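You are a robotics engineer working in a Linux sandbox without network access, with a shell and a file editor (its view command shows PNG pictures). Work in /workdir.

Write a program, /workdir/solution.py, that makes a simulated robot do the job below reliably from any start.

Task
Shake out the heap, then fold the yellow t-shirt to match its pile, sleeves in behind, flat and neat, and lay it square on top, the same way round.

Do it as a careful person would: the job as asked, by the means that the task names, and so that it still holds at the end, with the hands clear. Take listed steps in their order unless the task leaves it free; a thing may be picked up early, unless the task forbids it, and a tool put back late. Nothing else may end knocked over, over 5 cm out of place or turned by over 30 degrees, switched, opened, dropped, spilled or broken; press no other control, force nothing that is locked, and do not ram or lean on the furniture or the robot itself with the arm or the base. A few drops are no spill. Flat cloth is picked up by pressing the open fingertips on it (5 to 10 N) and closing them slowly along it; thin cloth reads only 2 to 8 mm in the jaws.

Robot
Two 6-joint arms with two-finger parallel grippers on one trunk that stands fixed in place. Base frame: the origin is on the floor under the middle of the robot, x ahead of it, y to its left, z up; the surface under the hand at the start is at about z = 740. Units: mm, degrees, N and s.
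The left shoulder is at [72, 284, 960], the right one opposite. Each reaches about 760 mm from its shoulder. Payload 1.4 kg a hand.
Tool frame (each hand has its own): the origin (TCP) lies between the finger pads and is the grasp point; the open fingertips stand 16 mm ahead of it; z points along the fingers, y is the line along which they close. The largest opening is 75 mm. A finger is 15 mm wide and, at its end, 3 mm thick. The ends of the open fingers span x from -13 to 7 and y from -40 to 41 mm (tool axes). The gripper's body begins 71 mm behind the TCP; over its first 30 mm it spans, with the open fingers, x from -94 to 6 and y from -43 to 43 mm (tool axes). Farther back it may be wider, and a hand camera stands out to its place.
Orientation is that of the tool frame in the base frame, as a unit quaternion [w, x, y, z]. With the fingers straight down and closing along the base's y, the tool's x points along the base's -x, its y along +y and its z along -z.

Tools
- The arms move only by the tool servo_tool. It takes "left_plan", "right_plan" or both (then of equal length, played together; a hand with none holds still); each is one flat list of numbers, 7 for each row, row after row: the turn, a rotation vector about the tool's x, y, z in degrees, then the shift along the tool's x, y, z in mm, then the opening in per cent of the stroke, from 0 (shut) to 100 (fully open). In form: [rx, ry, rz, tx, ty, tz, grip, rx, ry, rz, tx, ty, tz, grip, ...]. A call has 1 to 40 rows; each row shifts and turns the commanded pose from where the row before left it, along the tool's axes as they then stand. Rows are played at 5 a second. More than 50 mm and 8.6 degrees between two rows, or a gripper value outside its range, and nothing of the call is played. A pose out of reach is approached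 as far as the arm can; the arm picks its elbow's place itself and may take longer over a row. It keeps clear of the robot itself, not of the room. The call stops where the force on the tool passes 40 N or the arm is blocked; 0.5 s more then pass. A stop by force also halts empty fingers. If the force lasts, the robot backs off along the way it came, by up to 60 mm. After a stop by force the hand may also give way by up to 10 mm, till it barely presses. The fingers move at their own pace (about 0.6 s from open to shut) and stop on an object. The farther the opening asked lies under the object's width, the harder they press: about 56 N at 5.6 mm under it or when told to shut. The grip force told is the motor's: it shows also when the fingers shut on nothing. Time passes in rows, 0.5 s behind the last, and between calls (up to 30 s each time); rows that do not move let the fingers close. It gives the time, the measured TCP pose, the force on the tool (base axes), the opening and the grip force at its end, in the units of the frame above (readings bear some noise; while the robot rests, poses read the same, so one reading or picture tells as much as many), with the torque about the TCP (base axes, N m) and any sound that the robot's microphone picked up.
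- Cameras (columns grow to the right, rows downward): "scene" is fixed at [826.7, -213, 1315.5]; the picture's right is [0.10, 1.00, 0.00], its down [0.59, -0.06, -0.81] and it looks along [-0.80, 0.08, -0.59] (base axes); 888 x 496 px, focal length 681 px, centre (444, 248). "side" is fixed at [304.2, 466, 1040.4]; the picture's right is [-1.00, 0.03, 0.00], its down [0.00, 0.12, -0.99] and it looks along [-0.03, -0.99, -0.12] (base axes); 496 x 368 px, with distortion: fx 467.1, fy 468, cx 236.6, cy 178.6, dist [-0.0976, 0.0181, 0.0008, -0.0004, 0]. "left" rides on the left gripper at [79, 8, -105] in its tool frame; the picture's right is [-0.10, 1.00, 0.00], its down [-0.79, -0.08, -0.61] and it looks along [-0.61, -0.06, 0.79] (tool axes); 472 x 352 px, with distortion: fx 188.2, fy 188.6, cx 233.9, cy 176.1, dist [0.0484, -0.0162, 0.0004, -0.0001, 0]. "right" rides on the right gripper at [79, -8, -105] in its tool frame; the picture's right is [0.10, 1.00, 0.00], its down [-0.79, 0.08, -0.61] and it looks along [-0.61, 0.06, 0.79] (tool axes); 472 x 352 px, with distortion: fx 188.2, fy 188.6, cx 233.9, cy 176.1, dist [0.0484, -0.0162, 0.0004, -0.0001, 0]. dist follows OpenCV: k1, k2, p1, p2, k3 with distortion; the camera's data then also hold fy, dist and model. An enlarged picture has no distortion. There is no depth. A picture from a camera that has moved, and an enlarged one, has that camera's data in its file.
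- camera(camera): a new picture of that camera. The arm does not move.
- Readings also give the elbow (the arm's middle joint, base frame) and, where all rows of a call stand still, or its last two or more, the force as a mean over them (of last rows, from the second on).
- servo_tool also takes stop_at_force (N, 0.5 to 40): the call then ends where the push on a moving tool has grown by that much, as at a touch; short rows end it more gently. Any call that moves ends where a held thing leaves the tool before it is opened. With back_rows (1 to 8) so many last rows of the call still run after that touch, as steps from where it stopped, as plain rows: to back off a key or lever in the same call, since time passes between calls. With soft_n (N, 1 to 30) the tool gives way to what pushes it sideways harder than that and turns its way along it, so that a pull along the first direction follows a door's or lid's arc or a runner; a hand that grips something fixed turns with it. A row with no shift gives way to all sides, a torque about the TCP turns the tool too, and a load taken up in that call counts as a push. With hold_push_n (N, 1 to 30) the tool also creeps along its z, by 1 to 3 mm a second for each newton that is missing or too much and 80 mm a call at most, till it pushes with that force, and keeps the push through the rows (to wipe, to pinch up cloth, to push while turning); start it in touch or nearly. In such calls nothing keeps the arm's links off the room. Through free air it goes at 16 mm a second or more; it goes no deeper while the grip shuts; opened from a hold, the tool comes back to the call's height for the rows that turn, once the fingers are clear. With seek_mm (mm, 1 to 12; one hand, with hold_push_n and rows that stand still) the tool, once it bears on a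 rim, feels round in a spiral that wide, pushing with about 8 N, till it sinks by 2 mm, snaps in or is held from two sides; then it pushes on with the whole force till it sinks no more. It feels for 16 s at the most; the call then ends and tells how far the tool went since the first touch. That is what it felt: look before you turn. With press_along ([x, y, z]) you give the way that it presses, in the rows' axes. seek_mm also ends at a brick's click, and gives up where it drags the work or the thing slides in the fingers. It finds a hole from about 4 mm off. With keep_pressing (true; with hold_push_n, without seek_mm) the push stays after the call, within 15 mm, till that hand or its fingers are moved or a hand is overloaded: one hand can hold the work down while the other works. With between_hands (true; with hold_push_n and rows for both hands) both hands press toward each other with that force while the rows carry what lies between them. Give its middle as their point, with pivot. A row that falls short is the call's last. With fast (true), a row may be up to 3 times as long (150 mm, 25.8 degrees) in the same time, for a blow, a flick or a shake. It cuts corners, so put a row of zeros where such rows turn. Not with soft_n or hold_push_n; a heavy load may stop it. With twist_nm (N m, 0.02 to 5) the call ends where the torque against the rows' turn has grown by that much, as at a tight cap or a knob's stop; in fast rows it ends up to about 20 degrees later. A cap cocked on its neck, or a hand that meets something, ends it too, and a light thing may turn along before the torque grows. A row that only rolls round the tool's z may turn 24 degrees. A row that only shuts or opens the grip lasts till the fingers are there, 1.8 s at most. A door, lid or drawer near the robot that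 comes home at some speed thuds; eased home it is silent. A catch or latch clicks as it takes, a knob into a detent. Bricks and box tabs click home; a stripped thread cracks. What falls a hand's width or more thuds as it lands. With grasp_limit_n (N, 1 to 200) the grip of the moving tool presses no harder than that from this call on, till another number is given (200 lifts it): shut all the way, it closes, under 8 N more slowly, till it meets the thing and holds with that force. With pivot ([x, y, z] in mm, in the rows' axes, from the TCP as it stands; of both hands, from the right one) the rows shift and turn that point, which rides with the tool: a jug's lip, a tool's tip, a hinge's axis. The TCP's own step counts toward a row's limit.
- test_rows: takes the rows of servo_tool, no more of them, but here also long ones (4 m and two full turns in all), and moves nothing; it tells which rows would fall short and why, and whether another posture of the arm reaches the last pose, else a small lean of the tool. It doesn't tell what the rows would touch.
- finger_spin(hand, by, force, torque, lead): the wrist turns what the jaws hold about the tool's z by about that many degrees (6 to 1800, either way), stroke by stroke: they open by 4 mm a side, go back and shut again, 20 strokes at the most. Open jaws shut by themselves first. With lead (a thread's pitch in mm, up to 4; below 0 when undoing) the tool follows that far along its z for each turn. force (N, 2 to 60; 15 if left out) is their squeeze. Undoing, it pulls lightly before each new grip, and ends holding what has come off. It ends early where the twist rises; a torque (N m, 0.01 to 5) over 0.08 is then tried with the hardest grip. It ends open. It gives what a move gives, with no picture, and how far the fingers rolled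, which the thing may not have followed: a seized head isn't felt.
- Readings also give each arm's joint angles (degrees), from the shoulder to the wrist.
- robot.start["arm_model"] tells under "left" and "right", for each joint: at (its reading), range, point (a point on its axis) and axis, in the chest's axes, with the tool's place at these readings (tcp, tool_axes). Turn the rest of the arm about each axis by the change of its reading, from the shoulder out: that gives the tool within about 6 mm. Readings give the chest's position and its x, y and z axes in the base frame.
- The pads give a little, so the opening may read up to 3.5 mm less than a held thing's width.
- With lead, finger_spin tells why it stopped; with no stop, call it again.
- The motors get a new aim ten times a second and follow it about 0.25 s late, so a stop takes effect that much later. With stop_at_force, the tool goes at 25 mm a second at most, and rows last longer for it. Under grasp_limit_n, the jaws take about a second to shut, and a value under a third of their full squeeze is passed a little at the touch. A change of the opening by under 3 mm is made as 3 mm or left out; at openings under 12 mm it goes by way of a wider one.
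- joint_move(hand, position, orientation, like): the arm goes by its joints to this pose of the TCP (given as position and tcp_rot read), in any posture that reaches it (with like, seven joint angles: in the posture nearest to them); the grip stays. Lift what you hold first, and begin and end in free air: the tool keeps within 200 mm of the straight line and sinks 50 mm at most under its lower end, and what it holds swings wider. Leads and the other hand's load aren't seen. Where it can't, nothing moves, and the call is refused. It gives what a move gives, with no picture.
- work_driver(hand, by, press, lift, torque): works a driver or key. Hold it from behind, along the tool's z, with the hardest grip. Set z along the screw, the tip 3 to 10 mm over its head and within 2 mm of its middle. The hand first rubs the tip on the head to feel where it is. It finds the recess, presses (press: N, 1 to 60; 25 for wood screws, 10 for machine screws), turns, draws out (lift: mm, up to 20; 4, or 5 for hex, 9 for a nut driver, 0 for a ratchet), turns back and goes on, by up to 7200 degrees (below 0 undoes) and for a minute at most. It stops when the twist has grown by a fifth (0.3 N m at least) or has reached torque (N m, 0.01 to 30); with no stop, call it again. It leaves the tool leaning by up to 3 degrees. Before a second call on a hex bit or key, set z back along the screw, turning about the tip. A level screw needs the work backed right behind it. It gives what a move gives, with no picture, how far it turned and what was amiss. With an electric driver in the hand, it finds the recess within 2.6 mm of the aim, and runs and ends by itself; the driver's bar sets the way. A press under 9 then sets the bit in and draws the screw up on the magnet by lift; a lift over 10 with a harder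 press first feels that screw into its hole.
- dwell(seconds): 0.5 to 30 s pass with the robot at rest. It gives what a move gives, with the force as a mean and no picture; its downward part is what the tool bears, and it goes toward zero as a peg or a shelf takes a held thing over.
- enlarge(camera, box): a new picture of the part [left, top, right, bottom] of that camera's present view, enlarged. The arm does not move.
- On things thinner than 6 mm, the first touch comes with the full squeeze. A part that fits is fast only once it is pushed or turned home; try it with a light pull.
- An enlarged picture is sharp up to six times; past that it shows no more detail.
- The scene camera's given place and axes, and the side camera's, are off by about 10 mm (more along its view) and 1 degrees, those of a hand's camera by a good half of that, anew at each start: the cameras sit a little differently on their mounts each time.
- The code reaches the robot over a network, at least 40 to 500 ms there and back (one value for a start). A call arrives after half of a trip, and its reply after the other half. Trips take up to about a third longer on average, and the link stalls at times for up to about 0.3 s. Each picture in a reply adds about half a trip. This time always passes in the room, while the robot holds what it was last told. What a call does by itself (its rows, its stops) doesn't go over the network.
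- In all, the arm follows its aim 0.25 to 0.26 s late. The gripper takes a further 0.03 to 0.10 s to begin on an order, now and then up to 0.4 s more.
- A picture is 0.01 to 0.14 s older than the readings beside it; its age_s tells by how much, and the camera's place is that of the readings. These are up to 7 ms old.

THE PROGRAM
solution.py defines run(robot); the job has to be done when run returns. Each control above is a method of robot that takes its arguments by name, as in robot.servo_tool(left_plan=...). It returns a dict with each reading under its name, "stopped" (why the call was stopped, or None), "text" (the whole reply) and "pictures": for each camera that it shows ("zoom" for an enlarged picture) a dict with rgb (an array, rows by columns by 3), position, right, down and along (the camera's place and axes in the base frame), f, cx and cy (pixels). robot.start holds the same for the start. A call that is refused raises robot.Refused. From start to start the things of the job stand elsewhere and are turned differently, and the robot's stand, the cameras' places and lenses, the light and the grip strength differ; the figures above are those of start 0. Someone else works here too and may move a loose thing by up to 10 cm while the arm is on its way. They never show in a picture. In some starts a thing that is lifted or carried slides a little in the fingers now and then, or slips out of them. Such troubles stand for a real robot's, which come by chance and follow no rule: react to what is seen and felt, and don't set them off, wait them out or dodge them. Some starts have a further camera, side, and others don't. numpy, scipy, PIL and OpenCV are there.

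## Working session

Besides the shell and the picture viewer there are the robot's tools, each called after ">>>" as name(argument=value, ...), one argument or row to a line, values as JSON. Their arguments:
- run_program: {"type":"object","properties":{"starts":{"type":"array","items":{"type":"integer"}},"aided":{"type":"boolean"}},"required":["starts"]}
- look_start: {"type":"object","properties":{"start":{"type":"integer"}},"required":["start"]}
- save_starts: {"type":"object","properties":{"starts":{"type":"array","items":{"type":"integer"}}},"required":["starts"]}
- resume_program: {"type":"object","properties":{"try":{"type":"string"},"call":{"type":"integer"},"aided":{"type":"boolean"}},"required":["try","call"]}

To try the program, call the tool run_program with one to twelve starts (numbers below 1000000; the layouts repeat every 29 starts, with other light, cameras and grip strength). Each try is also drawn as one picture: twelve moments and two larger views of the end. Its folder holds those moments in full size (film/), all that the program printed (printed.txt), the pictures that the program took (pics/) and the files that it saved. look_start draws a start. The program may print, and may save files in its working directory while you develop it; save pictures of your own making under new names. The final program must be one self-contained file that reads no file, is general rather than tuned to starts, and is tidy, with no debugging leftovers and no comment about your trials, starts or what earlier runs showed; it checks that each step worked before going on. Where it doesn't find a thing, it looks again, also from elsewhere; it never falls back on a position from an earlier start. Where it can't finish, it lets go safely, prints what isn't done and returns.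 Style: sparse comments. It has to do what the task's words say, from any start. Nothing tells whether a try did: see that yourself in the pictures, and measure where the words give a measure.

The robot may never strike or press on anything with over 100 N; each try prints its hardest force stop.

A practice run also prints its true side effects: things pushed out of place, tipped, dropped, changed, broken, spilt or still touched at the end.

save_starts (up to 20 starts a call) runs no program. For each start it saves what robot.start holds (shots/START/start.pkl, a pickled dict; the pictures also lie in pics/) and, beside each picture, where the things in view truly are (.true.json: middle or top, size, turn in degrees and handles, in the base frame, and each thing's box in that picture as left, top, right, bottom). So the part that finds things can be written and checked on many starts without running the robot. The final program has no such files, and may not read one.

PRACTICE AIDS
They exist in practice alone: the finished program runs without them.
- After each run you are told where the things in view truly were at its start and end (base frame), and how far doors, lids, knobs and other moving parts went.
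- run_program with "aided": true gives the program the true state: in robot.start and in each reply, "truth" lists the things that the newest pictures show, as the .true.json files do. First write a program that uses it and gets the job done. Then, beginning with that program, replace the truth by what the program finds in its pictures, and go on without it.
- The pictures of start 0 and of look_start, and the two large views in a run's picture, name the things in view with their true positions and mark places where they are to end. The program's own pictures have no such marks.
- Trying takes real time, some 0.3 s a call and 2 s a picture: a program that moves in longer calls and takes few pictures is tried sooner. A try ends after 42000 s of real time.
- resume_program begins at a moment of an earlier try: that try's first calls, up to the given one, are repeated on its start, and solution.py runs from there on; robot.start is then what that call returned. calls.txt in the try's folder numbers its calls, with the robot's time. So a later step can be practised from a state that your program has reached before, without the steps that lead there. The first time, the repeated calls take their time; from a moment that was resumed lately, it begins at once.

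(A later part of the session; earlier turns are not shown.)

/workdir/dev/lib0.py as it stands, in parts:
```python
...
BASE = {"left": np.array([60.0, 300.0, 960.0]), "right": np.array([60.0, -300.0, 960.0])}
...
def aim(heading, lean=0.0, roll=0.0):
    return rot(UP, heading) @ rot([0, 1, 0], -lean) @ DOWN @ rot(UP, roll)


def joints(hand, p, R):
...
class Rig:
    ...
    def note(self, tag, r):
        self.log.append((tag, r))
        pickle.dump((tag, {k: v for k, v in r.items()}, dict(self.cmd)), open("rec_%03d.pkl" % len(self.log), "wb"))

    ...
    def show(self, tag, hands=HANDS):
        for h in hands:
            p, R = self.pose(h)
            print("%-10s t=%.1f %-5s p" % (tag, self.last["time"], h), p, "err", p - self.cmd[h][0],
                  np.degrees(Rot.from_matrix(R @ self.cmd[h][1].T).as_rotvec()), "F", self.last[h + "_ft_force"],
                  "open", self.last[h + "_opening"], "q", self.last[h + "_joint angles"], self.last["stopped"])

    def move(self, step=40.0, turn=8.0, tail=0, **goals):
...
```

```bash
cd /workdir/runs/004_start0; ls . pics film; cat printed.txt | head -40; cat calls.txt
```

```text
.:
calls.txt
film
film.png
pics
printed.txt
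rec_001.pkl
rec_002.pkl
rec_003.pkl
rec_004.pkl
rec_005.pkl
rec_006.pkl
rec_007.pkl
solution.py

film:
00_0s.png
01_0s.png
02_6s.png
03_6s.png
04_6s.png
05_11s.png
06_11s.png
07_11s.png
08_11s.png
09_11s.png
10_12s.png
11_12s.png

pics:
000_left.json
000_left.png
000_right.json
000_right.png
000_scene.json
000_scene.png
000_side.json
000_side.png
005_right.json
005_right.png
008_right.json
008_right.png
010_right.json
010_right.png
012_right.json
012_right.png
013_zoom.json
013_zoom.png
016_left.json
016_left.png
017_scene.json
017_scene.png
still      t=0.8 right p [ 264.1 -292.9  983. ] err [0.  0.1 0.1] [0. 0. 0.] F [0.1, 0.5, -0.4] open 75.0 q [1.5, -5.7, 0.0, 109.3, 75.9, 89.7, 1.3] None
still      t=1.7 right p [ 264.1 -292.9  983. ] err [0.  0.1 0.1] [0. 0. 0.] F [0.1, 0.0, 0.1] open 75.0 q [1.5, -5.7, 0.0, 109.3, 75.9, 89.7, 1.3] None
still      t=2.5 right p [ 264.1 -292.9  983. ] err [0.  0.1 0.1] [0. 0. 0.] F [0.0, 1.2, 0.6] open 75.0 q [1.5, -5.7, 0.0, 109.3, 75.9, 89.7, 1.3] None
time: 2.5
left_position: [270.4, -22.9, 985.2]
left_tcp_rot: [-0.002, 0.002, 1.0, -0.004]
left_ft_force: [-0.3, 0.0, -0.6]
left_mean force: [0.11, -0.09, -0.28]
left_ft_torque: [0.0, -0.03, 0.0]
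left_opening: 75.0
left_grasp_force: 0.1
left_joint angles: [51.6, 32.4, 0.0, 61.7, 85.6, 89.5, 51.4]
left_elbow: [159.9, 174.1, 1182.9]
right_position: [264.1, -292.9, 983.0]
right_tcp_rot: [0.005, -0.002, 1.0, 0.003]
right_ft_force: [0.0, 1.2, 0.6]
right_mean force: [-0.2, -0.03, -0.08]
right_ft_torque: [0.0, 0.01, -0.02]
right_opening: 75.0
right_grasp_force: 0.1
right_joint angles: [1.5, -5.7, 0.0, 109.3, 75.9, 89.7, 1.3]
right_elbow: [54.1, -299.8, 1223.1]
right joints allow a turn about the tool's z of: [120.0, -130.0]
chest position: [0.0, 0.1, 959.9]
chest axes: [[1.0, 0.0, 0.0], [0.0, 1.0, 0.0], [0.0, 0.0, 1.0]] ['stopped', 'text', 'time', 'left_position', 'left_tcp_rot', 'left_ft_force', 'left_mean force', 'left_ft_torque', 'left_opening', 'left_grasp_force', 'left_joint angles', 'left_elbow', 'right_position', 'right_tcp_rot', 'right_ft_force', 'right_mean force', 'right_ft_torque', 'right_opening', 'right_grasp_force', 'right_joint angles', 'right_elbow', "right joints allow a turn about the tool's z of", 'chest position', 'chest axes', 'truth', 'pictures'] []
(array([  4.1,  46.3,  21.5, 112.2,   0. ,   4.1]), np.float64(515.0308133168628))
a          t=4.0 left  p [270.5 -22.9 985.2] err [0.1 0.  0.1] [0. 0. 0.] F [0.2, -0.6, -0.2] open 75.0 q [51.6, 32.4, 0.0, 61.7, 85.6, 89.5, 51.4] None
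a          t=4.0 right p [ 374.9 -280.1 1021.2] err [-55.1 -10.1 -28.8] [ 0.3 -2.5  0.3] F [-0.9, 0.5, -0.4] open 75.0 q [3.0, 18.2, 0.0, 73.7, 85.7, 89.7, 2.8] None
real 2.9246773719787598
(array([11.3, 53.6, 13.8, 92.6,  0.2, -0.7]), np.float64(557.81414675044))
b          t=5.7 left  p [270.4 -22.9 985.2] err [0.  0.  0.1] [0. 0. 0.] F [-0.4, 0.0, 0.1] open 75.0 q [51.6, 32.4, 0.0, 61.7, 85.6, 89.5, 51.4] None
b          t=5.7 right p [ 496.8 -207.3 1025.6] err [-63.2  -7.3 -24.4] [ 0.4 -0.5 -0.5] F [-3.1, -0.7, -0.6] open 75.0 q [11.9, 33.8, 0.0, 49.9, 75.8, 89.8, 0.4] None
real 4.431857585906982
(array([-12.3,  53.5,  13.8, 102.7,   0. ,  -0.3]), np.float64(562.5108995471203))
c          t=7.9 left  p [270.6 -22.9 985.2] err [0.2 0.  0.1] [0. 0. 0.] F [0.1, 0.0, 0.8] open 75.0 q [51.5, 32.4, 0.0, 61.7, 85.6, 89.5, 51.4] None
c          t=7.9 right p [ 477.1 -400.9 1029.9] err [-42.9  -0.9 -20.1] [-1.3 -5.7  1. ] F [1.8, -0.2, 0.7] open 75.0 q [-13.6, 35.7, 0.0, 45.0, 83.5, 89.4, -2.5] None
real 6.074459552764893
(array([-25.1,  35.5,  41.1, 103.5,   0. ,  -0.1]), np.float64(501.60130965125796))
d          t=9.6 left  p [270.3 -23.  985.1] err [-0.1 -0.1  0. ] [0. 0. 0.] F [-0.3, 0.5, -0.6] open 75.0 q [51.6, 32.4, 0.0, 61.7, 85.6, 89.5, 51.4] None
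d          t=9.6 right p [ 324.6 -451.2 1020. ] err [-55.4  -1.2 -30. ] [-0.3 -1.2  0.9] F [-0.6, 0.1, 0.3] open 75.0 q [-29.2, 16.7, 0.0, 76.0, 86.1, 89.6, -5.1] None
1 0.8 s servo_tool
2 1.7 s servo_tool
3 2.5 s servo_tool
4 4.0 s servo_tool
5 4.1 s camera
6 5.7 s servo_tool
7 5.8 s camera
8 7.9 s servo_tool
9 8.1 s camera
10 9.6 s servo_tool
11 9.7 s camera
12 10.0 s enlarge
13 11.1 s servo_tool
14 11.3 s camera
15 11.5 s camera
```

View /workdir/runs/004_start0/film.png

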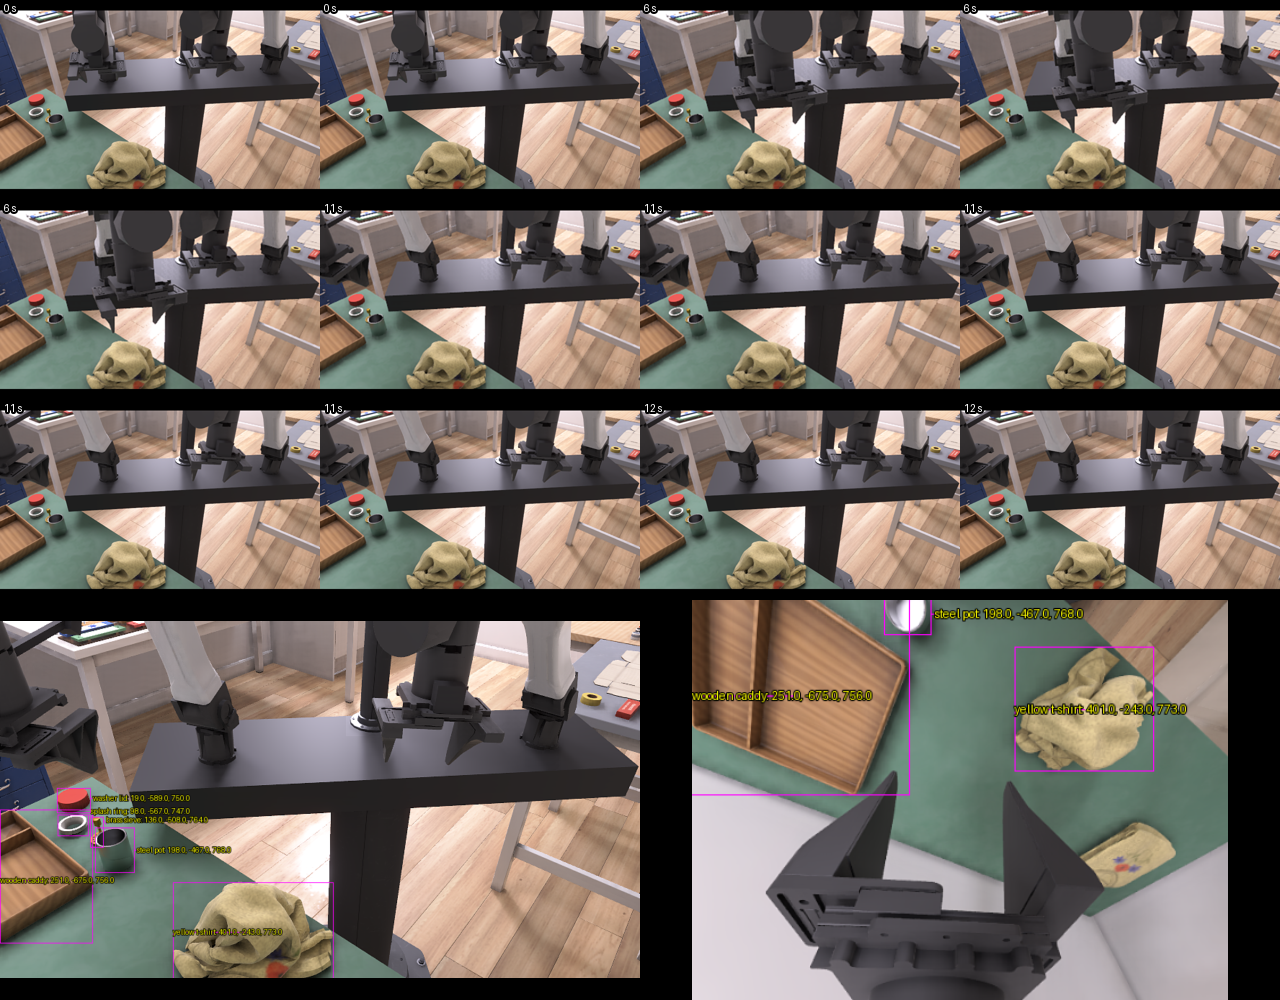

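```bash
cd /workdir/dev && cat > vis.py <<'EOF'
import numpy as np, cv2, pickle, json
def project(pic, P):
    d = np.asarray(P,float) - pic['position']
    z = d@np.asarray(pic['along']); x = d@np.asarray(pic['right'])/z; y = d@np.asarray(pic['down'])/z
    r2=x*x+y*y
    if pic.get('dist') is not None:
        k1,k2,p1,p2,k3=pic['dist']; s=1+k1*r2+k2*r2*r2
        x,y=x*s+2*p1*x*y+p2*(r2+2*x*x), y*s+p1*(r2+2*y*y)+2*p2*x*y
    u=pic['f']*x+pic['cx']; v=pic.get('fy',pic['f'])*y+pic['cy']
    bad=(z<=0)|(r2>2.6)
    return np.where(bad,-9999,u),np.where(bad,-9999,v)
def top(pic,x0=0,x1=1000,y0=-850,y1=250,s=2.0,z=740,grid=True):
    X,Y=np.meshgrid(np.arange(x1,x0,-s),np.arange(y1,y0,-s),indexing='ij')
    u,v=project(pic,np.stack([X,Y,X*0+z],-1))
    im=cv2.remap(pic['rgb'],u.astype(np.float32),v.astype(np.float32),cv2.INTER_LINEAR)
    if grid:
      for x in range(int(np.ceil(x0/100))*100,int(x1),100):
        r=int((x1-x)/s); im[r:r+1,::3]=(255,255,0); cv2.putText(im,str(x),(0,r),0,.4,(255,0,0))
      for y in range(int(np.ceil(y0/100))*100,int(y1),100):
        c=int((y1-y)/s); im[::3,c:c+1]=(255,255,0); cv2.putText(im,str(y),(c,10),0,.4,(255,0,0))
    return im
def sheet(ims,cols,name,w=None):
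    if w: ims=[cv2.resize(i,(w,int(i.shape[0]*w/i.shape[1])),interpolation=cv2.INTER_AREA) for i in ims]
    h=max(i.shape[0] for i in ims); w=max(i.shape[1] for i in ims)
    rows=(len(ims)+cols-1)//cols
    out=np.zeros((rows*h,cols*w,3),np.uint8)
    for k,i in enumerate(ims):
        out[k//cols*h:k//cols*h+i.shape[0],k%cols*w:k%cols*w+i.shape[1]]=i
    cv2.imwrite('/workdir/v/'+name+'.jpg',out[:,:,::-1],[1,90])
EOF
python3 -c "
from vis import *
ims=[]
for i in [1,2,3,6]:
    t,r,c=pickle.load(open('../runs/004_start0/rec_%03d.pkl'%i,'rb'))
    ims.append(top(list(r['pictures'].values())[0]))
for s,c in [(7,'scene'),(22,'scene')]:
    ims.append(top(pickle.load(open(f'../shots/{s}/start.pkl','rb'))['pictures'][c]))
sheet(ims,3,'a')
"
```

```text
(no output)
```

View /workdir/v/a.jpg

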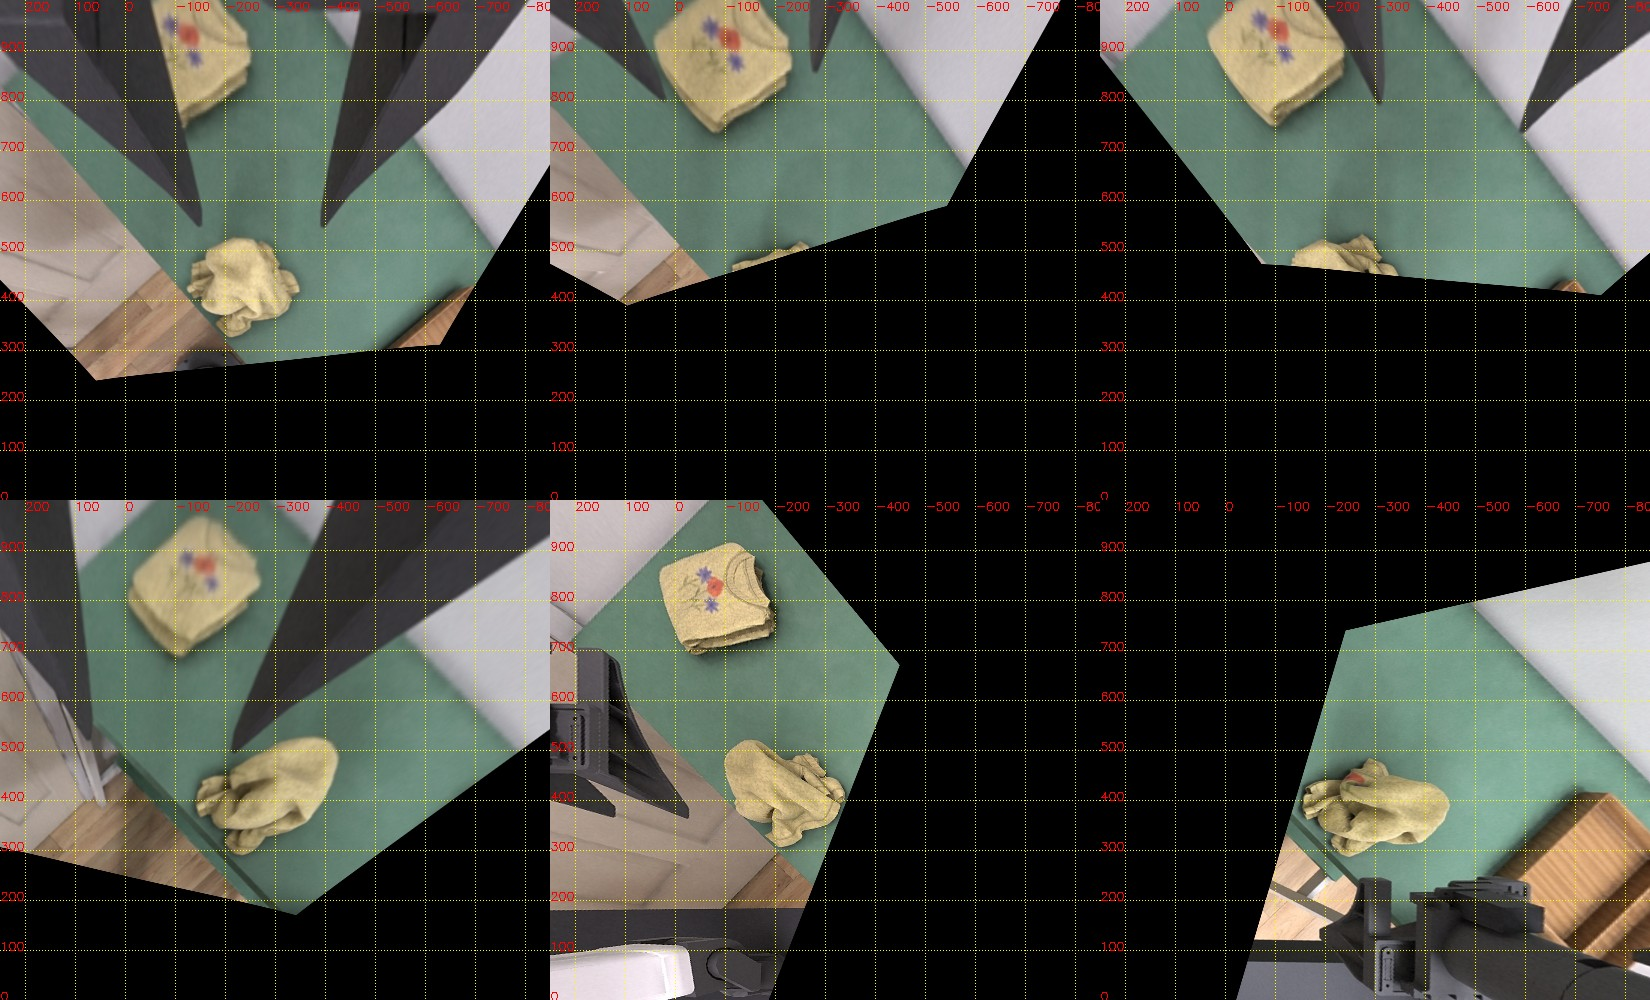

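```bash
cd /workdir/dev && cat >> lib0.py <<'EOF'


def slack(hand, p, R):
    (b, s, e, w, yaw, roll), d = joints(hand, p, R)
    return min((516.2 - d) * 3, 118 - s, s + 60, 160 - e, 88 - abs(w), 88 - abs(yaw), 118 - abs(roll))


def radial(hand, p):
    return np.degrees(np.arctan2(p[1] - BASE[hand][1], p[0] - BASE[hand][0]))


def upright(hand, p, roll=0.0, least=0.0):
    p = np.array(p, float)
    for lean in np.arange(least, 120, 2.0):
        R = aim(radial(hand, p), lean, roll)
        if slack(hand, p, R) > 6:
            return R
    raise ValueError("unreachable %s %s" % (hand, p))


def tab(u, v, z):
    return np.array([(u + v) / 2 ** .5, (u - v) / 2 ** .5, z])
EOF
cat > e2.py <<'EOF'

def run(robot):
    import time
    g = Rig(robot)
    t0 = time.time()
    def pic(tag, *cams):
        for c in cams:
            g.note(tag + c, robot.camera(camera=c))
        print(tag, "real", time.time() - t0, [(t["own_corners"], t["neck"], t["lies_open"]) for t in g.log[-1][1]["truth"] if "shirt" in t["name"]])
    pl = np.array([250, 60, 1000.0])
    g.move(left=[(pl, aim(-50, 50), 100)])
    g.show("l")
    p = np.array([400, -243, 900.0])
    R = upright("right", p)
    g.move(right=[(p, R, 100)])
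    pic("above", "right")
    g.move(right=[(p - [0, 0, 85], R, 100)], step=15)
    g.move(right=[(p - [0, 0, 85], R, 0)], tail=3)
    g.show("grip", ["right"])
    pic("grip", "right", "left")
    p = np.array([400, -243, 1000.0])
    g.move(right=[(p, R, 0)], step=25)
    g.show("up", ["right"])
    pic("up", "right", "left", "scene")
    p = np.array([420, -300, 1200.0])
    R = aim(0, 70)
    print(slack("right", p, R))
    g.move(right=[(p, R, 0)], step=25, tail=5)
    g.show("up", ["right"])
    pic("up2", "right", "left", "scene", "side")
    g.move(right=[(p - [0, 0, 100], R, 0), (p, R, 0)] * 4, step=140, fast=True, tail=5)
    g.show("up", ["right"])
    pic("shaken", "right", "left", "scene", "side")
    p2 = np.array([330, -350, 800.0])
    p1 = np.array([560, -250, 1000.0])
    g.move(right=[(np.array([560, -250, 1200.0]), R, 0), (p1, upright("right", p1), 0), (p2, upright("right", p2), 0)], step=25)
    g.move(right=[(p2, upright("right", p2), 100)], tail=3)
    p = np.array([280, -300, 1020.0])
    g.move(right=[(p, upright("right", p), 100)])
    pic("laid", "right", "left", "scene", "side")
EOF
cat lib0.py e2.py > ../solution.py
cat > sh.py <<'EOF'
import sys,glob,pickle,cv2
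from vis import *
run=sorted(glob.glob('/workdir/runs/*'+sys.argv[1]+'*'))[-1]
ims=[]
fs=sorted(glob.glob(run+'/rec_*.pkl'))
a,b=(int(sys.argv[2]),int(sys.argv[3])) if len(sys.argv)>3 else (0,999)
for k,f in list(enumerate(fs))[a:b]:
    t,r,c=pickle.load(open(f,'rb'))
    for n,p in r['pictures'].items():
        im=p['rgb'].copy()
        if im.shape[1]>600: im=im[:,150:750].copy()
        im=cv2.resize(im,(440,int(440*im.shape[0]/im.shape[1])),interpolation=cv2.INTER_AREA)
        cv2.putText(im,'%d %s'%(k,t),(3,14),0,.5,(255,0,0),1); ims.append(im)
sheet(ims,4,'a')
EOF
```

```text
(no output)
```

>>> run_program(
  starts=[0],
  aided=true,
)

```text
start 0: the program crashed; ended at 4 s after 3 calls; force stops 0; side effects: none; picture: runs/005_start0/film.png
truly, at the start (base frame, mm): yellow t-shirt middle [401.0, -243.0, 773.0], its own corners (two of the hem, then the upper outer ends) [[326.0, -189.0, 750.0], [365.0, -263.0, 741.0], [410.0, -346.0, 745.0], [432.0, -153.0, 741.0]], the middle of its top edge [488.0, -274.0, 745.0], 21% lying open; steel pot middle [198.0, -467.0, 768.0], turned 135.0 degrees; brass sieve middle [136.0, -508.0, 764.0], turned 135.0 degrees; splash ring middle [98.0, -567.0, 747.0], turned 135.0 degrees; washer lid middle [19.0, -589.0, 750.0], turned 135.0 degrees; wooden caddy middle [251.0, -675.0, 756.0], turned -135.0 degrees
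truly, at the end (base frame, mm): yellow t-shirt middle [401.0, -243.0, 773.0], its own corners (two of the hem, then the upper outer ends) [[326.0, -189.0, 750.0], [365.0, -263.0, 741.0], [410.0, -346.0, 745.0], [432.0, -153.0, 741.0]], the middle of its top edge [488.0, -274.0, 745.0], 21% lying open; steel pot middle [198.0, -467.0, 768.0], turned 135.0 degrees; brass sieve middle [136.0, -508.0, 764.0], turned 135.0 degrees; folded yellow t-shirt middle [786.0, -120.0, 770.0], turned -136.0 degrees; folded yellow t-shirt middle [785.0, -112.0, 750.0], turned -138.0 degrees
l          t=2.4 left  p [250.4  60.1 999.9] err [ 0.4  0.1 -0.1] [0.4 0.1 0.6] F [0.1, -0.1, 0.6] open 75.0 q [52.7, -27.1, 0.0, 132.2, 25.4, 92.5, 1.9] None
l          t=2.4 right p [ 264.1 -293.   983. ] err [0.  0.  0.1] [0. 0. 0.] F [0.8, -0.9, -0.3] open 75.0 q [1.5, -5.7, 0.0, 109.3, 75.9, 89.7, 1.3] None
Traceback (most recent call last):
  File "solution.py", line 142, in run
    pic("above", "right")
    ~~~^^^^^^^^^^^^^^^^^^
  File "solution.py", line 135, in pic
    print(tag, "real", time.time() - t0, [(t["own_corners"], t["neck"], t["lies_open"]) for t in g.log[-1][1]["truth"] if "shirt" in t["name"]])
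                                           ~^^^^^^^^^^^^^^^
KeyError: 'own_corners'
```

```bash
cd /workdir/dev; python3 sh.py start0
```

```text
(no output)
```

View /workdir/v/a.jpg

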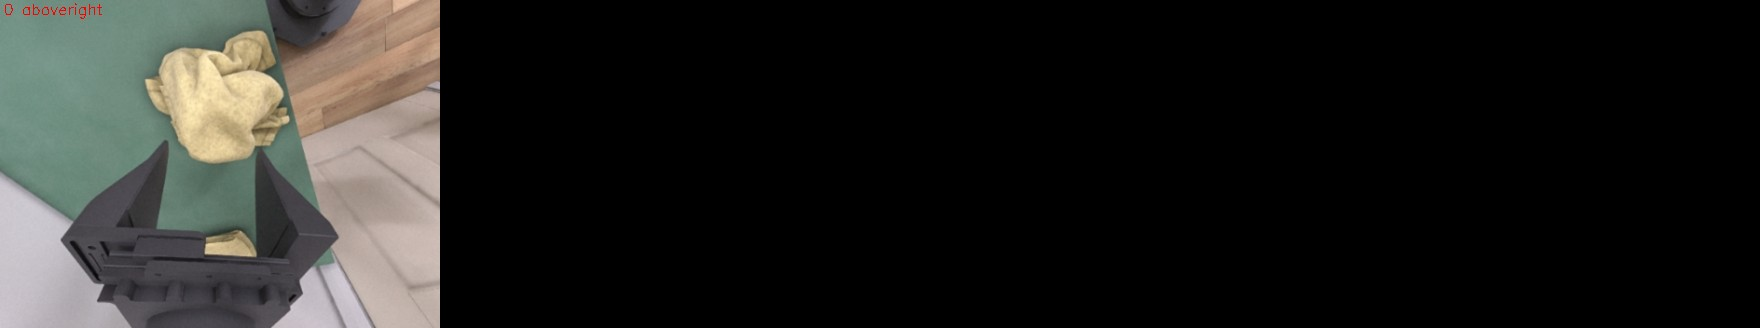

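```bash
cd /workdir/dev; python3 -c "
import pickle
t,r,c=pickle.load(open('../runs/005_start0/rec_001.pkl','rb'))
for x in r['truth']: print(x)
"; sed -i 's/if "shirt" in t\["name"\]/if "own_corners" in t/' e2.py; cat lib0.py e2.py > ../solution.py; grep -l folded ../shots/*/pics/*.json | wc -l
```

```text
{'name': 'yellow t-shirt', 'centre': [401.0, -243.0, 773.0], 'corners': [[399.0, -349.0, 755.0], [493.0, -267.0, 742.0], [435.0, -141.0, 747.0], [302.0, -221.0, 750.0]], 'top_z': 852.0, 'own_corners': [[326.0, -189.0, 750.0], [365.0, -263.0, 741.0], [410.0, -346.0, 745.0], [432.0, -153.0, 741.0]], 'lies_open': 0.21, 'neck': [488.0, -274.0, 745.0]}
{'name': 'steel pot', 'centre': [198.0, -467.0, 768.0], 'size': [48.0, 48.0, 56.0], 'yaw': 135.0, 'tilt': 0, 'foot_top_z': [740.0, 796.0]}
{'name': 'brass sieve', 'centre': [136.0, -508.0, 764.0], 'size': [38.0, 38.0, 49.0], 'yaw': 135.0, 'tilt': 0, 'foot_top_z': [740.0, 789.0]}
{'name': 'folded yellow t-shirt', 'centre': [786.0, -120.0, 770.0], 'size': [180.0, 199.0, 20.0], 'yaw': -136.0, 'tilt': 0, 'foot_top_z': [760.0, 781.0]}
{'name': 'folded yellow t-shirt', 'centre': [785.0, -112.0, 750.0], 'size': [180.0, 199.0, 20.0], 'yaw': -138.0, 'tilt': 0, 'foot_top_z': [737.0, 762.0]}
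0
```

>>> run_program(
  starts=[0],
  aided=true,
)

```text
start 0: the program ran to its end; ended at 35 s after 28 calls; force stops 0; side effects: none; picture: runs/006_start0/film.png
truly, at the start (base frame, mm): yellow t-shirt middle [401.0, -243.0, 773.0], its own corners (two of the hem, then the upper outer ends) [[326.0, -189.0, 750.0], [365.0, -263.0, 741.0], [410.0, -346.0, 745.0], [432.0, -153.0, 741.0]], the middle of its top edge [488.0, -274.0, 745.0], 21% lying open; steel pot middle [198.0, -467.0, 768.0], turned 135.0 degrees; brass sieve middle [136.0, -508.0, 764.0], turned 135.0 degrees; splash ring middle [98.0, -567.0, 747.0], turned 135.0 degrees; washer lid middle [19.0, -589.0, 750.0], turned 135.0 degrees; wooden caddy middle [251.0, -675.0, 756.0], turned -135.0 degrees
truly, at the end (base frame, mm): yellow t-shirt middle [394.0, -304.0, 763.0], its own corners (two of the hem, then the upper outer ends) [[337.0, -236.0, 748.0], [364.0, -323.0, 751.0], [487.0, -333.0, 741.0], [452.0, -228.0, 741.0]], the middle of its top edge [478.0, -208.0, 750.0], 28% lying open; steel pot middle [198.0, -467.0, 768.0], turned 135.0 degrees; brass sieve middle [136.0, -508.0, 764.0], turned 135.0 degrees; splash ring middle [98.0, -567.0, 747.0], turned 135.0 degrees
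l          t=2.4 left  p [250.4  60.1 999.9] err [ 0.4  0.1 -0.1] [0.4 0.1 0.6] F [0.1, -0.1, 0.6] open 75.0 q [52.7, -27.1, 0.0, 132.2, 25.4, 92.5, 1.9] None
l          t=2.4 right p [ 264.1 -293.   983. ] err [0.  0.  0.1] [0. 0. 0.] F [0.8, -0.9, -0.3] open 75.0 q [1.5, -5.7, 0.0, 109.3, 75.9, 89.7, 1.3] None
above real 2.934542179107666 [([[326.0, -189.0, 750.0], [365.0, -263.0, 741.0], [410.0, -346.0, 745.0], [432.0, -153.0, 741.0]], [488.0, -274.0, 745.0], 0.21)]
grip       t=12.4 right p [ 403.1 -243.1  819.2] err [ 3.1 -0.1  4.2] [ 0.1 -0.3 -0.2] F [-0.6, -0.4, 0.2] open 7.2 q [9.3, 34.1, 0.0, 97.8, 47.8, 89.9, 0.0] None
grip real 77.54953265190125 [([[325.0, -188.0, 749.0], [365.0, -263.0, 741.0], [411.0, -345.0, 746.0], [433.0, -152.0, 741.0]], [489.0, -274.0, 745.0], 0.21)]
up         t=15.1 right p [ 403.5 -241.8  996.1] err [ 3.5  1.2 -3.9] [ 0.2 -0.9 -0.1] F [0.3, -0.8, -1.5] open 7.2 q [9.6, 26.9, 0.0, 67.3, 84.8, 90.0, 0.2] None
up real 106.37901067733765 [([[317.0, -267.0, 840.0], [384.0, -269.0, 892.0], [466.0, -281.0, 801.0], [318.0, -192.0, 755.0]], [473.0, -184.0, 795.0], 0.16)]
39.07573979658498
up         t=19.2 right p [ 419.1 -299.2 1195.9] err [-0.9  0.8 -4.1] [-0.3  1.3  0.2] F [1.7, 0.4, -0.4] open 7.2 q [0.2, -20.4, 0.0, 96.6, 35.2, 90.0, -0.3] None
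up2 real 146.22308588027954 [([[408.0, -299.0, 976.0], [458.0, -321.0, 1077.0], [518.0, -318.0, 1030.0], [472.0, -299.0, 926.0]], [403.0, -220.0, 1016.0], 0.13)]
up         t=23.4 right p [ 425.  -301.4 1202.4] err [ 5.  -1.4  2.4] [-0.1  0.1  0.2] F [-0.9, -0.3, -0.1] open 7.2 q [-0.4, -19.6, 0.0, 95.6, 34.2, 89.5, -0.4] None
shaken real 178.7665355205536 [([[387.0, -295.0, 975.0], [456.0, -325.0, 1081.0], [505.0, -313.0, 1030.0], [491.0, -313.0, 926.0]], [379.0, -249.0, 1023.0], 0.12)]
laid real 265.9185166358948 [([[337.0, -236.0, 748.0], [364.0, -323.0, 751.0], [487.0, -333.0, 741.0], [452.0, -228.0, 741.0]], [478.0, -208.0, 750.0], 0.28)]
```

```bash
cd /workdir/dev; python3 sh.py start0
```

```text
(no output)
```

View /workdir/v/a.jpg

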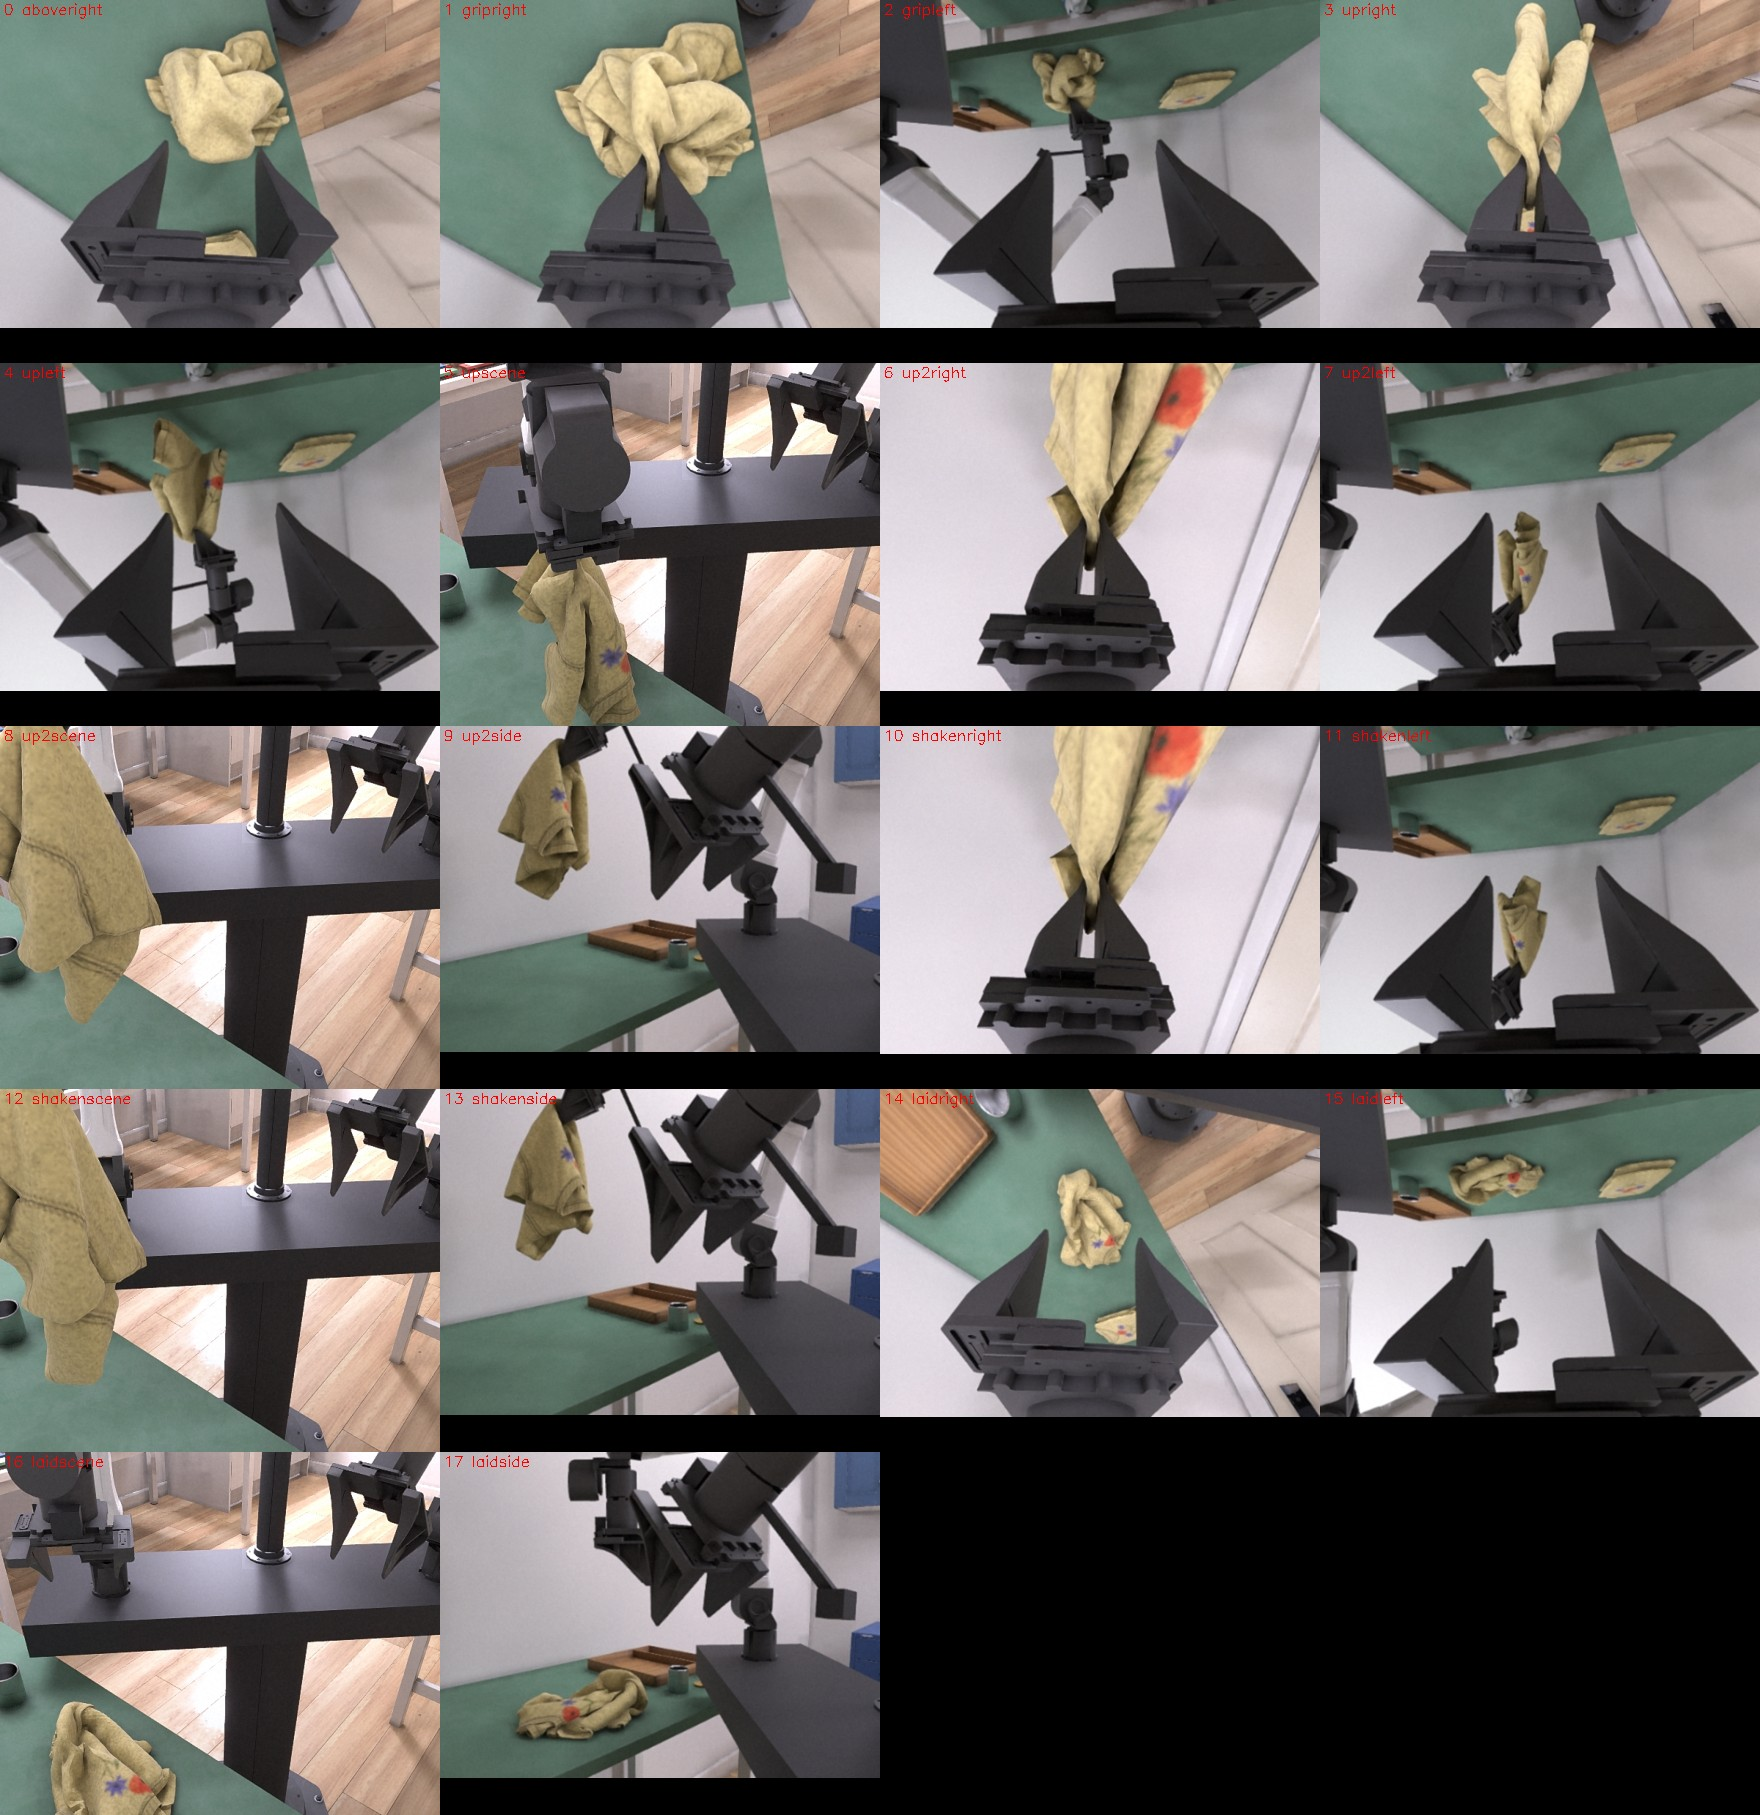

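```bash
cd /workdir/dev; cat ../runs/006_start0/calls.txt | tr '\n' ';'
cat > e3.py <<'EOF'

def run(robot):
    import time
    g = Rig(robot)
    t0 = time.time()
    def pic(tag, *cams):
        for c in cams:
            g.note(tag + c, robot.camera(camera=c))
    for k, (p, head, lean, roll) in enumerate([([300, -300, 1030], 0, 0, 0), ([470, -200, 1020], 15, 15, 0), ([600, -170, 980], 14, 26, 0), ([330, -420, 1020], -25, 0, 0), ([330, -200, 1030], 20, 0, 40), ([400, -300, 960], 0, 0, -70)]):
        p = np.array(p, float)
        R = aim(head, lean, roll)
        assert slack("right", p, R) > 0, k
        g.move(right=[(p, R, 100)], step=48, turn=8.5)
        pic("v%d" % k, "right")
    for k, (p, head, lean, roll) in enumerate([([330, 0, 1020], -48, 0, 0), ([480, -60, 980], -40, 26, 0)]):
        p = np.array(p, float)
        R = aim(head, lean, roll)
        assert slack("left", p, R) > 0, k
        g.move(left=[(p, R, 100)], step=48, turn=8.5)
        pic("l%d" % k, "left")
    print("real", time.time() - t0, time.time())
EOF
cat lib0.py e3.py > ../solution.py
python3 -c "
from lib0 import *
for (p, head, lean, roll) in [([300, -300, 1030], 0, 0, 0), ([470, -200, 1020], 15, 15, 0), ([600, -170, 980], 14, 26, 0), ([330, -420, 1020], -25, 0, 0), ([330, -200, 1030], 20, 0, 40), ([400, -300, 960], 0, 0, -70)]: print(slack('right',np.array(p,float),aim(head,lean,roll)))
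for (p, head, lean, roll) in [([330, 0, 1020], -48, 0, 0), ([480, -60, 980], -40, 26, 0)]: print(slack('left',np.array(p,float),aim(head,lean,roll)))
"
```

```text
1 2.4 s servo_tool;2 4.1 s servo_tool;3 4.2 s camera;4 6.1 s servo_tool;5 12.4 s servo_tool;6 12.5 s camera;7 12.8 s camera;8 15.1 s servo_tool;9 15.2 s camera;10 15.5 s camera;11 15.7 s camera;12 19.2 s servo_tool;13 19.3 s camera;14 19.6 s camera;15 19.8 s camera;16 20.0 s camera;17 23.4 s servo_tool;18 23.5 s camera;19 23.7 s camera;20 23.9 s camera;21 24.1 s camera;22 30.3 s servo_tool;23 32.3 s servo_tool;24 34.2 s servo_tool;25 34.3 s camera;26 34.5 s camera;27 34.7 s camera;28 35.0 s camera;1.0432798831843257
7.719377854663122
-54.99808663050169
1.1863676562422967
-0.23535304816796554
13.895479540427672
-23.32847845425033
-49.06226979439964
```

```bash
cd /workdir/dev; 
cat > e3.py <<'EOF'

VR = [([290, -300, 1010], 0, 0, 0), ([450, -200, 1010], 15, 16, 0), ([560, -170, 960], 14, 30, 0), ([310, -420, 1000], -25, 0, 0), ([310, -200, 1000], 20, 0, 40), ([400, -300, 960], 0, 0, -70)]
VL = [([300, 30, 1000], -48, 0, 0), ([430, -20, 980], -40, 26, 0)]
def run(robot):
    import time
    g = Rig(robot)
    t0 = time.time()
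    def pic(tag, *cams):
        for c in cams:
            g.note(tag + c, robot.camera(camera=c))
    for k, (p, head, lean, roll) in enumerate(VR):
        p = np.array(p, float)
        R = aim(head, lean, roll)
        g.move(right=[(p, R, 100)], step=48, turn=8.5)
        pic("v%d" % k, "right")
    for k, (p, head, lean, roll) in enumerate(VL):
        p = np.array(p, float)
        R = aim(head, lean, roll)
        g.move(left=[(p, R, 100)], step=48, turn=8.5)
        pic("l%d" % k, "left")
    print("real", time.time() - t0, time.time())
    print([(t["centre"], t["yaw"]) for _, r in g.log for t in r["truth"] if "folded" in t["name"]][:2])
EOF
cat lib0.py e3.py > ../solution.py
cd ..; python3 -c "
from solution import *
for (p, head, lean, roll) in VR: print(slack('right',np.array(p,float),aim(head,lean,roll)))
for (p, head, lean, roll) in VL: print(slack('left',np.array(p,float),aim(head,lean,roll)))
"
```

```text
5.746941086870308
15.319908576363602
36.56903009030867
6.943146139625426
7.589752025772455
13.895479540427672
-1.1151130087248617
28.323570155755696
```

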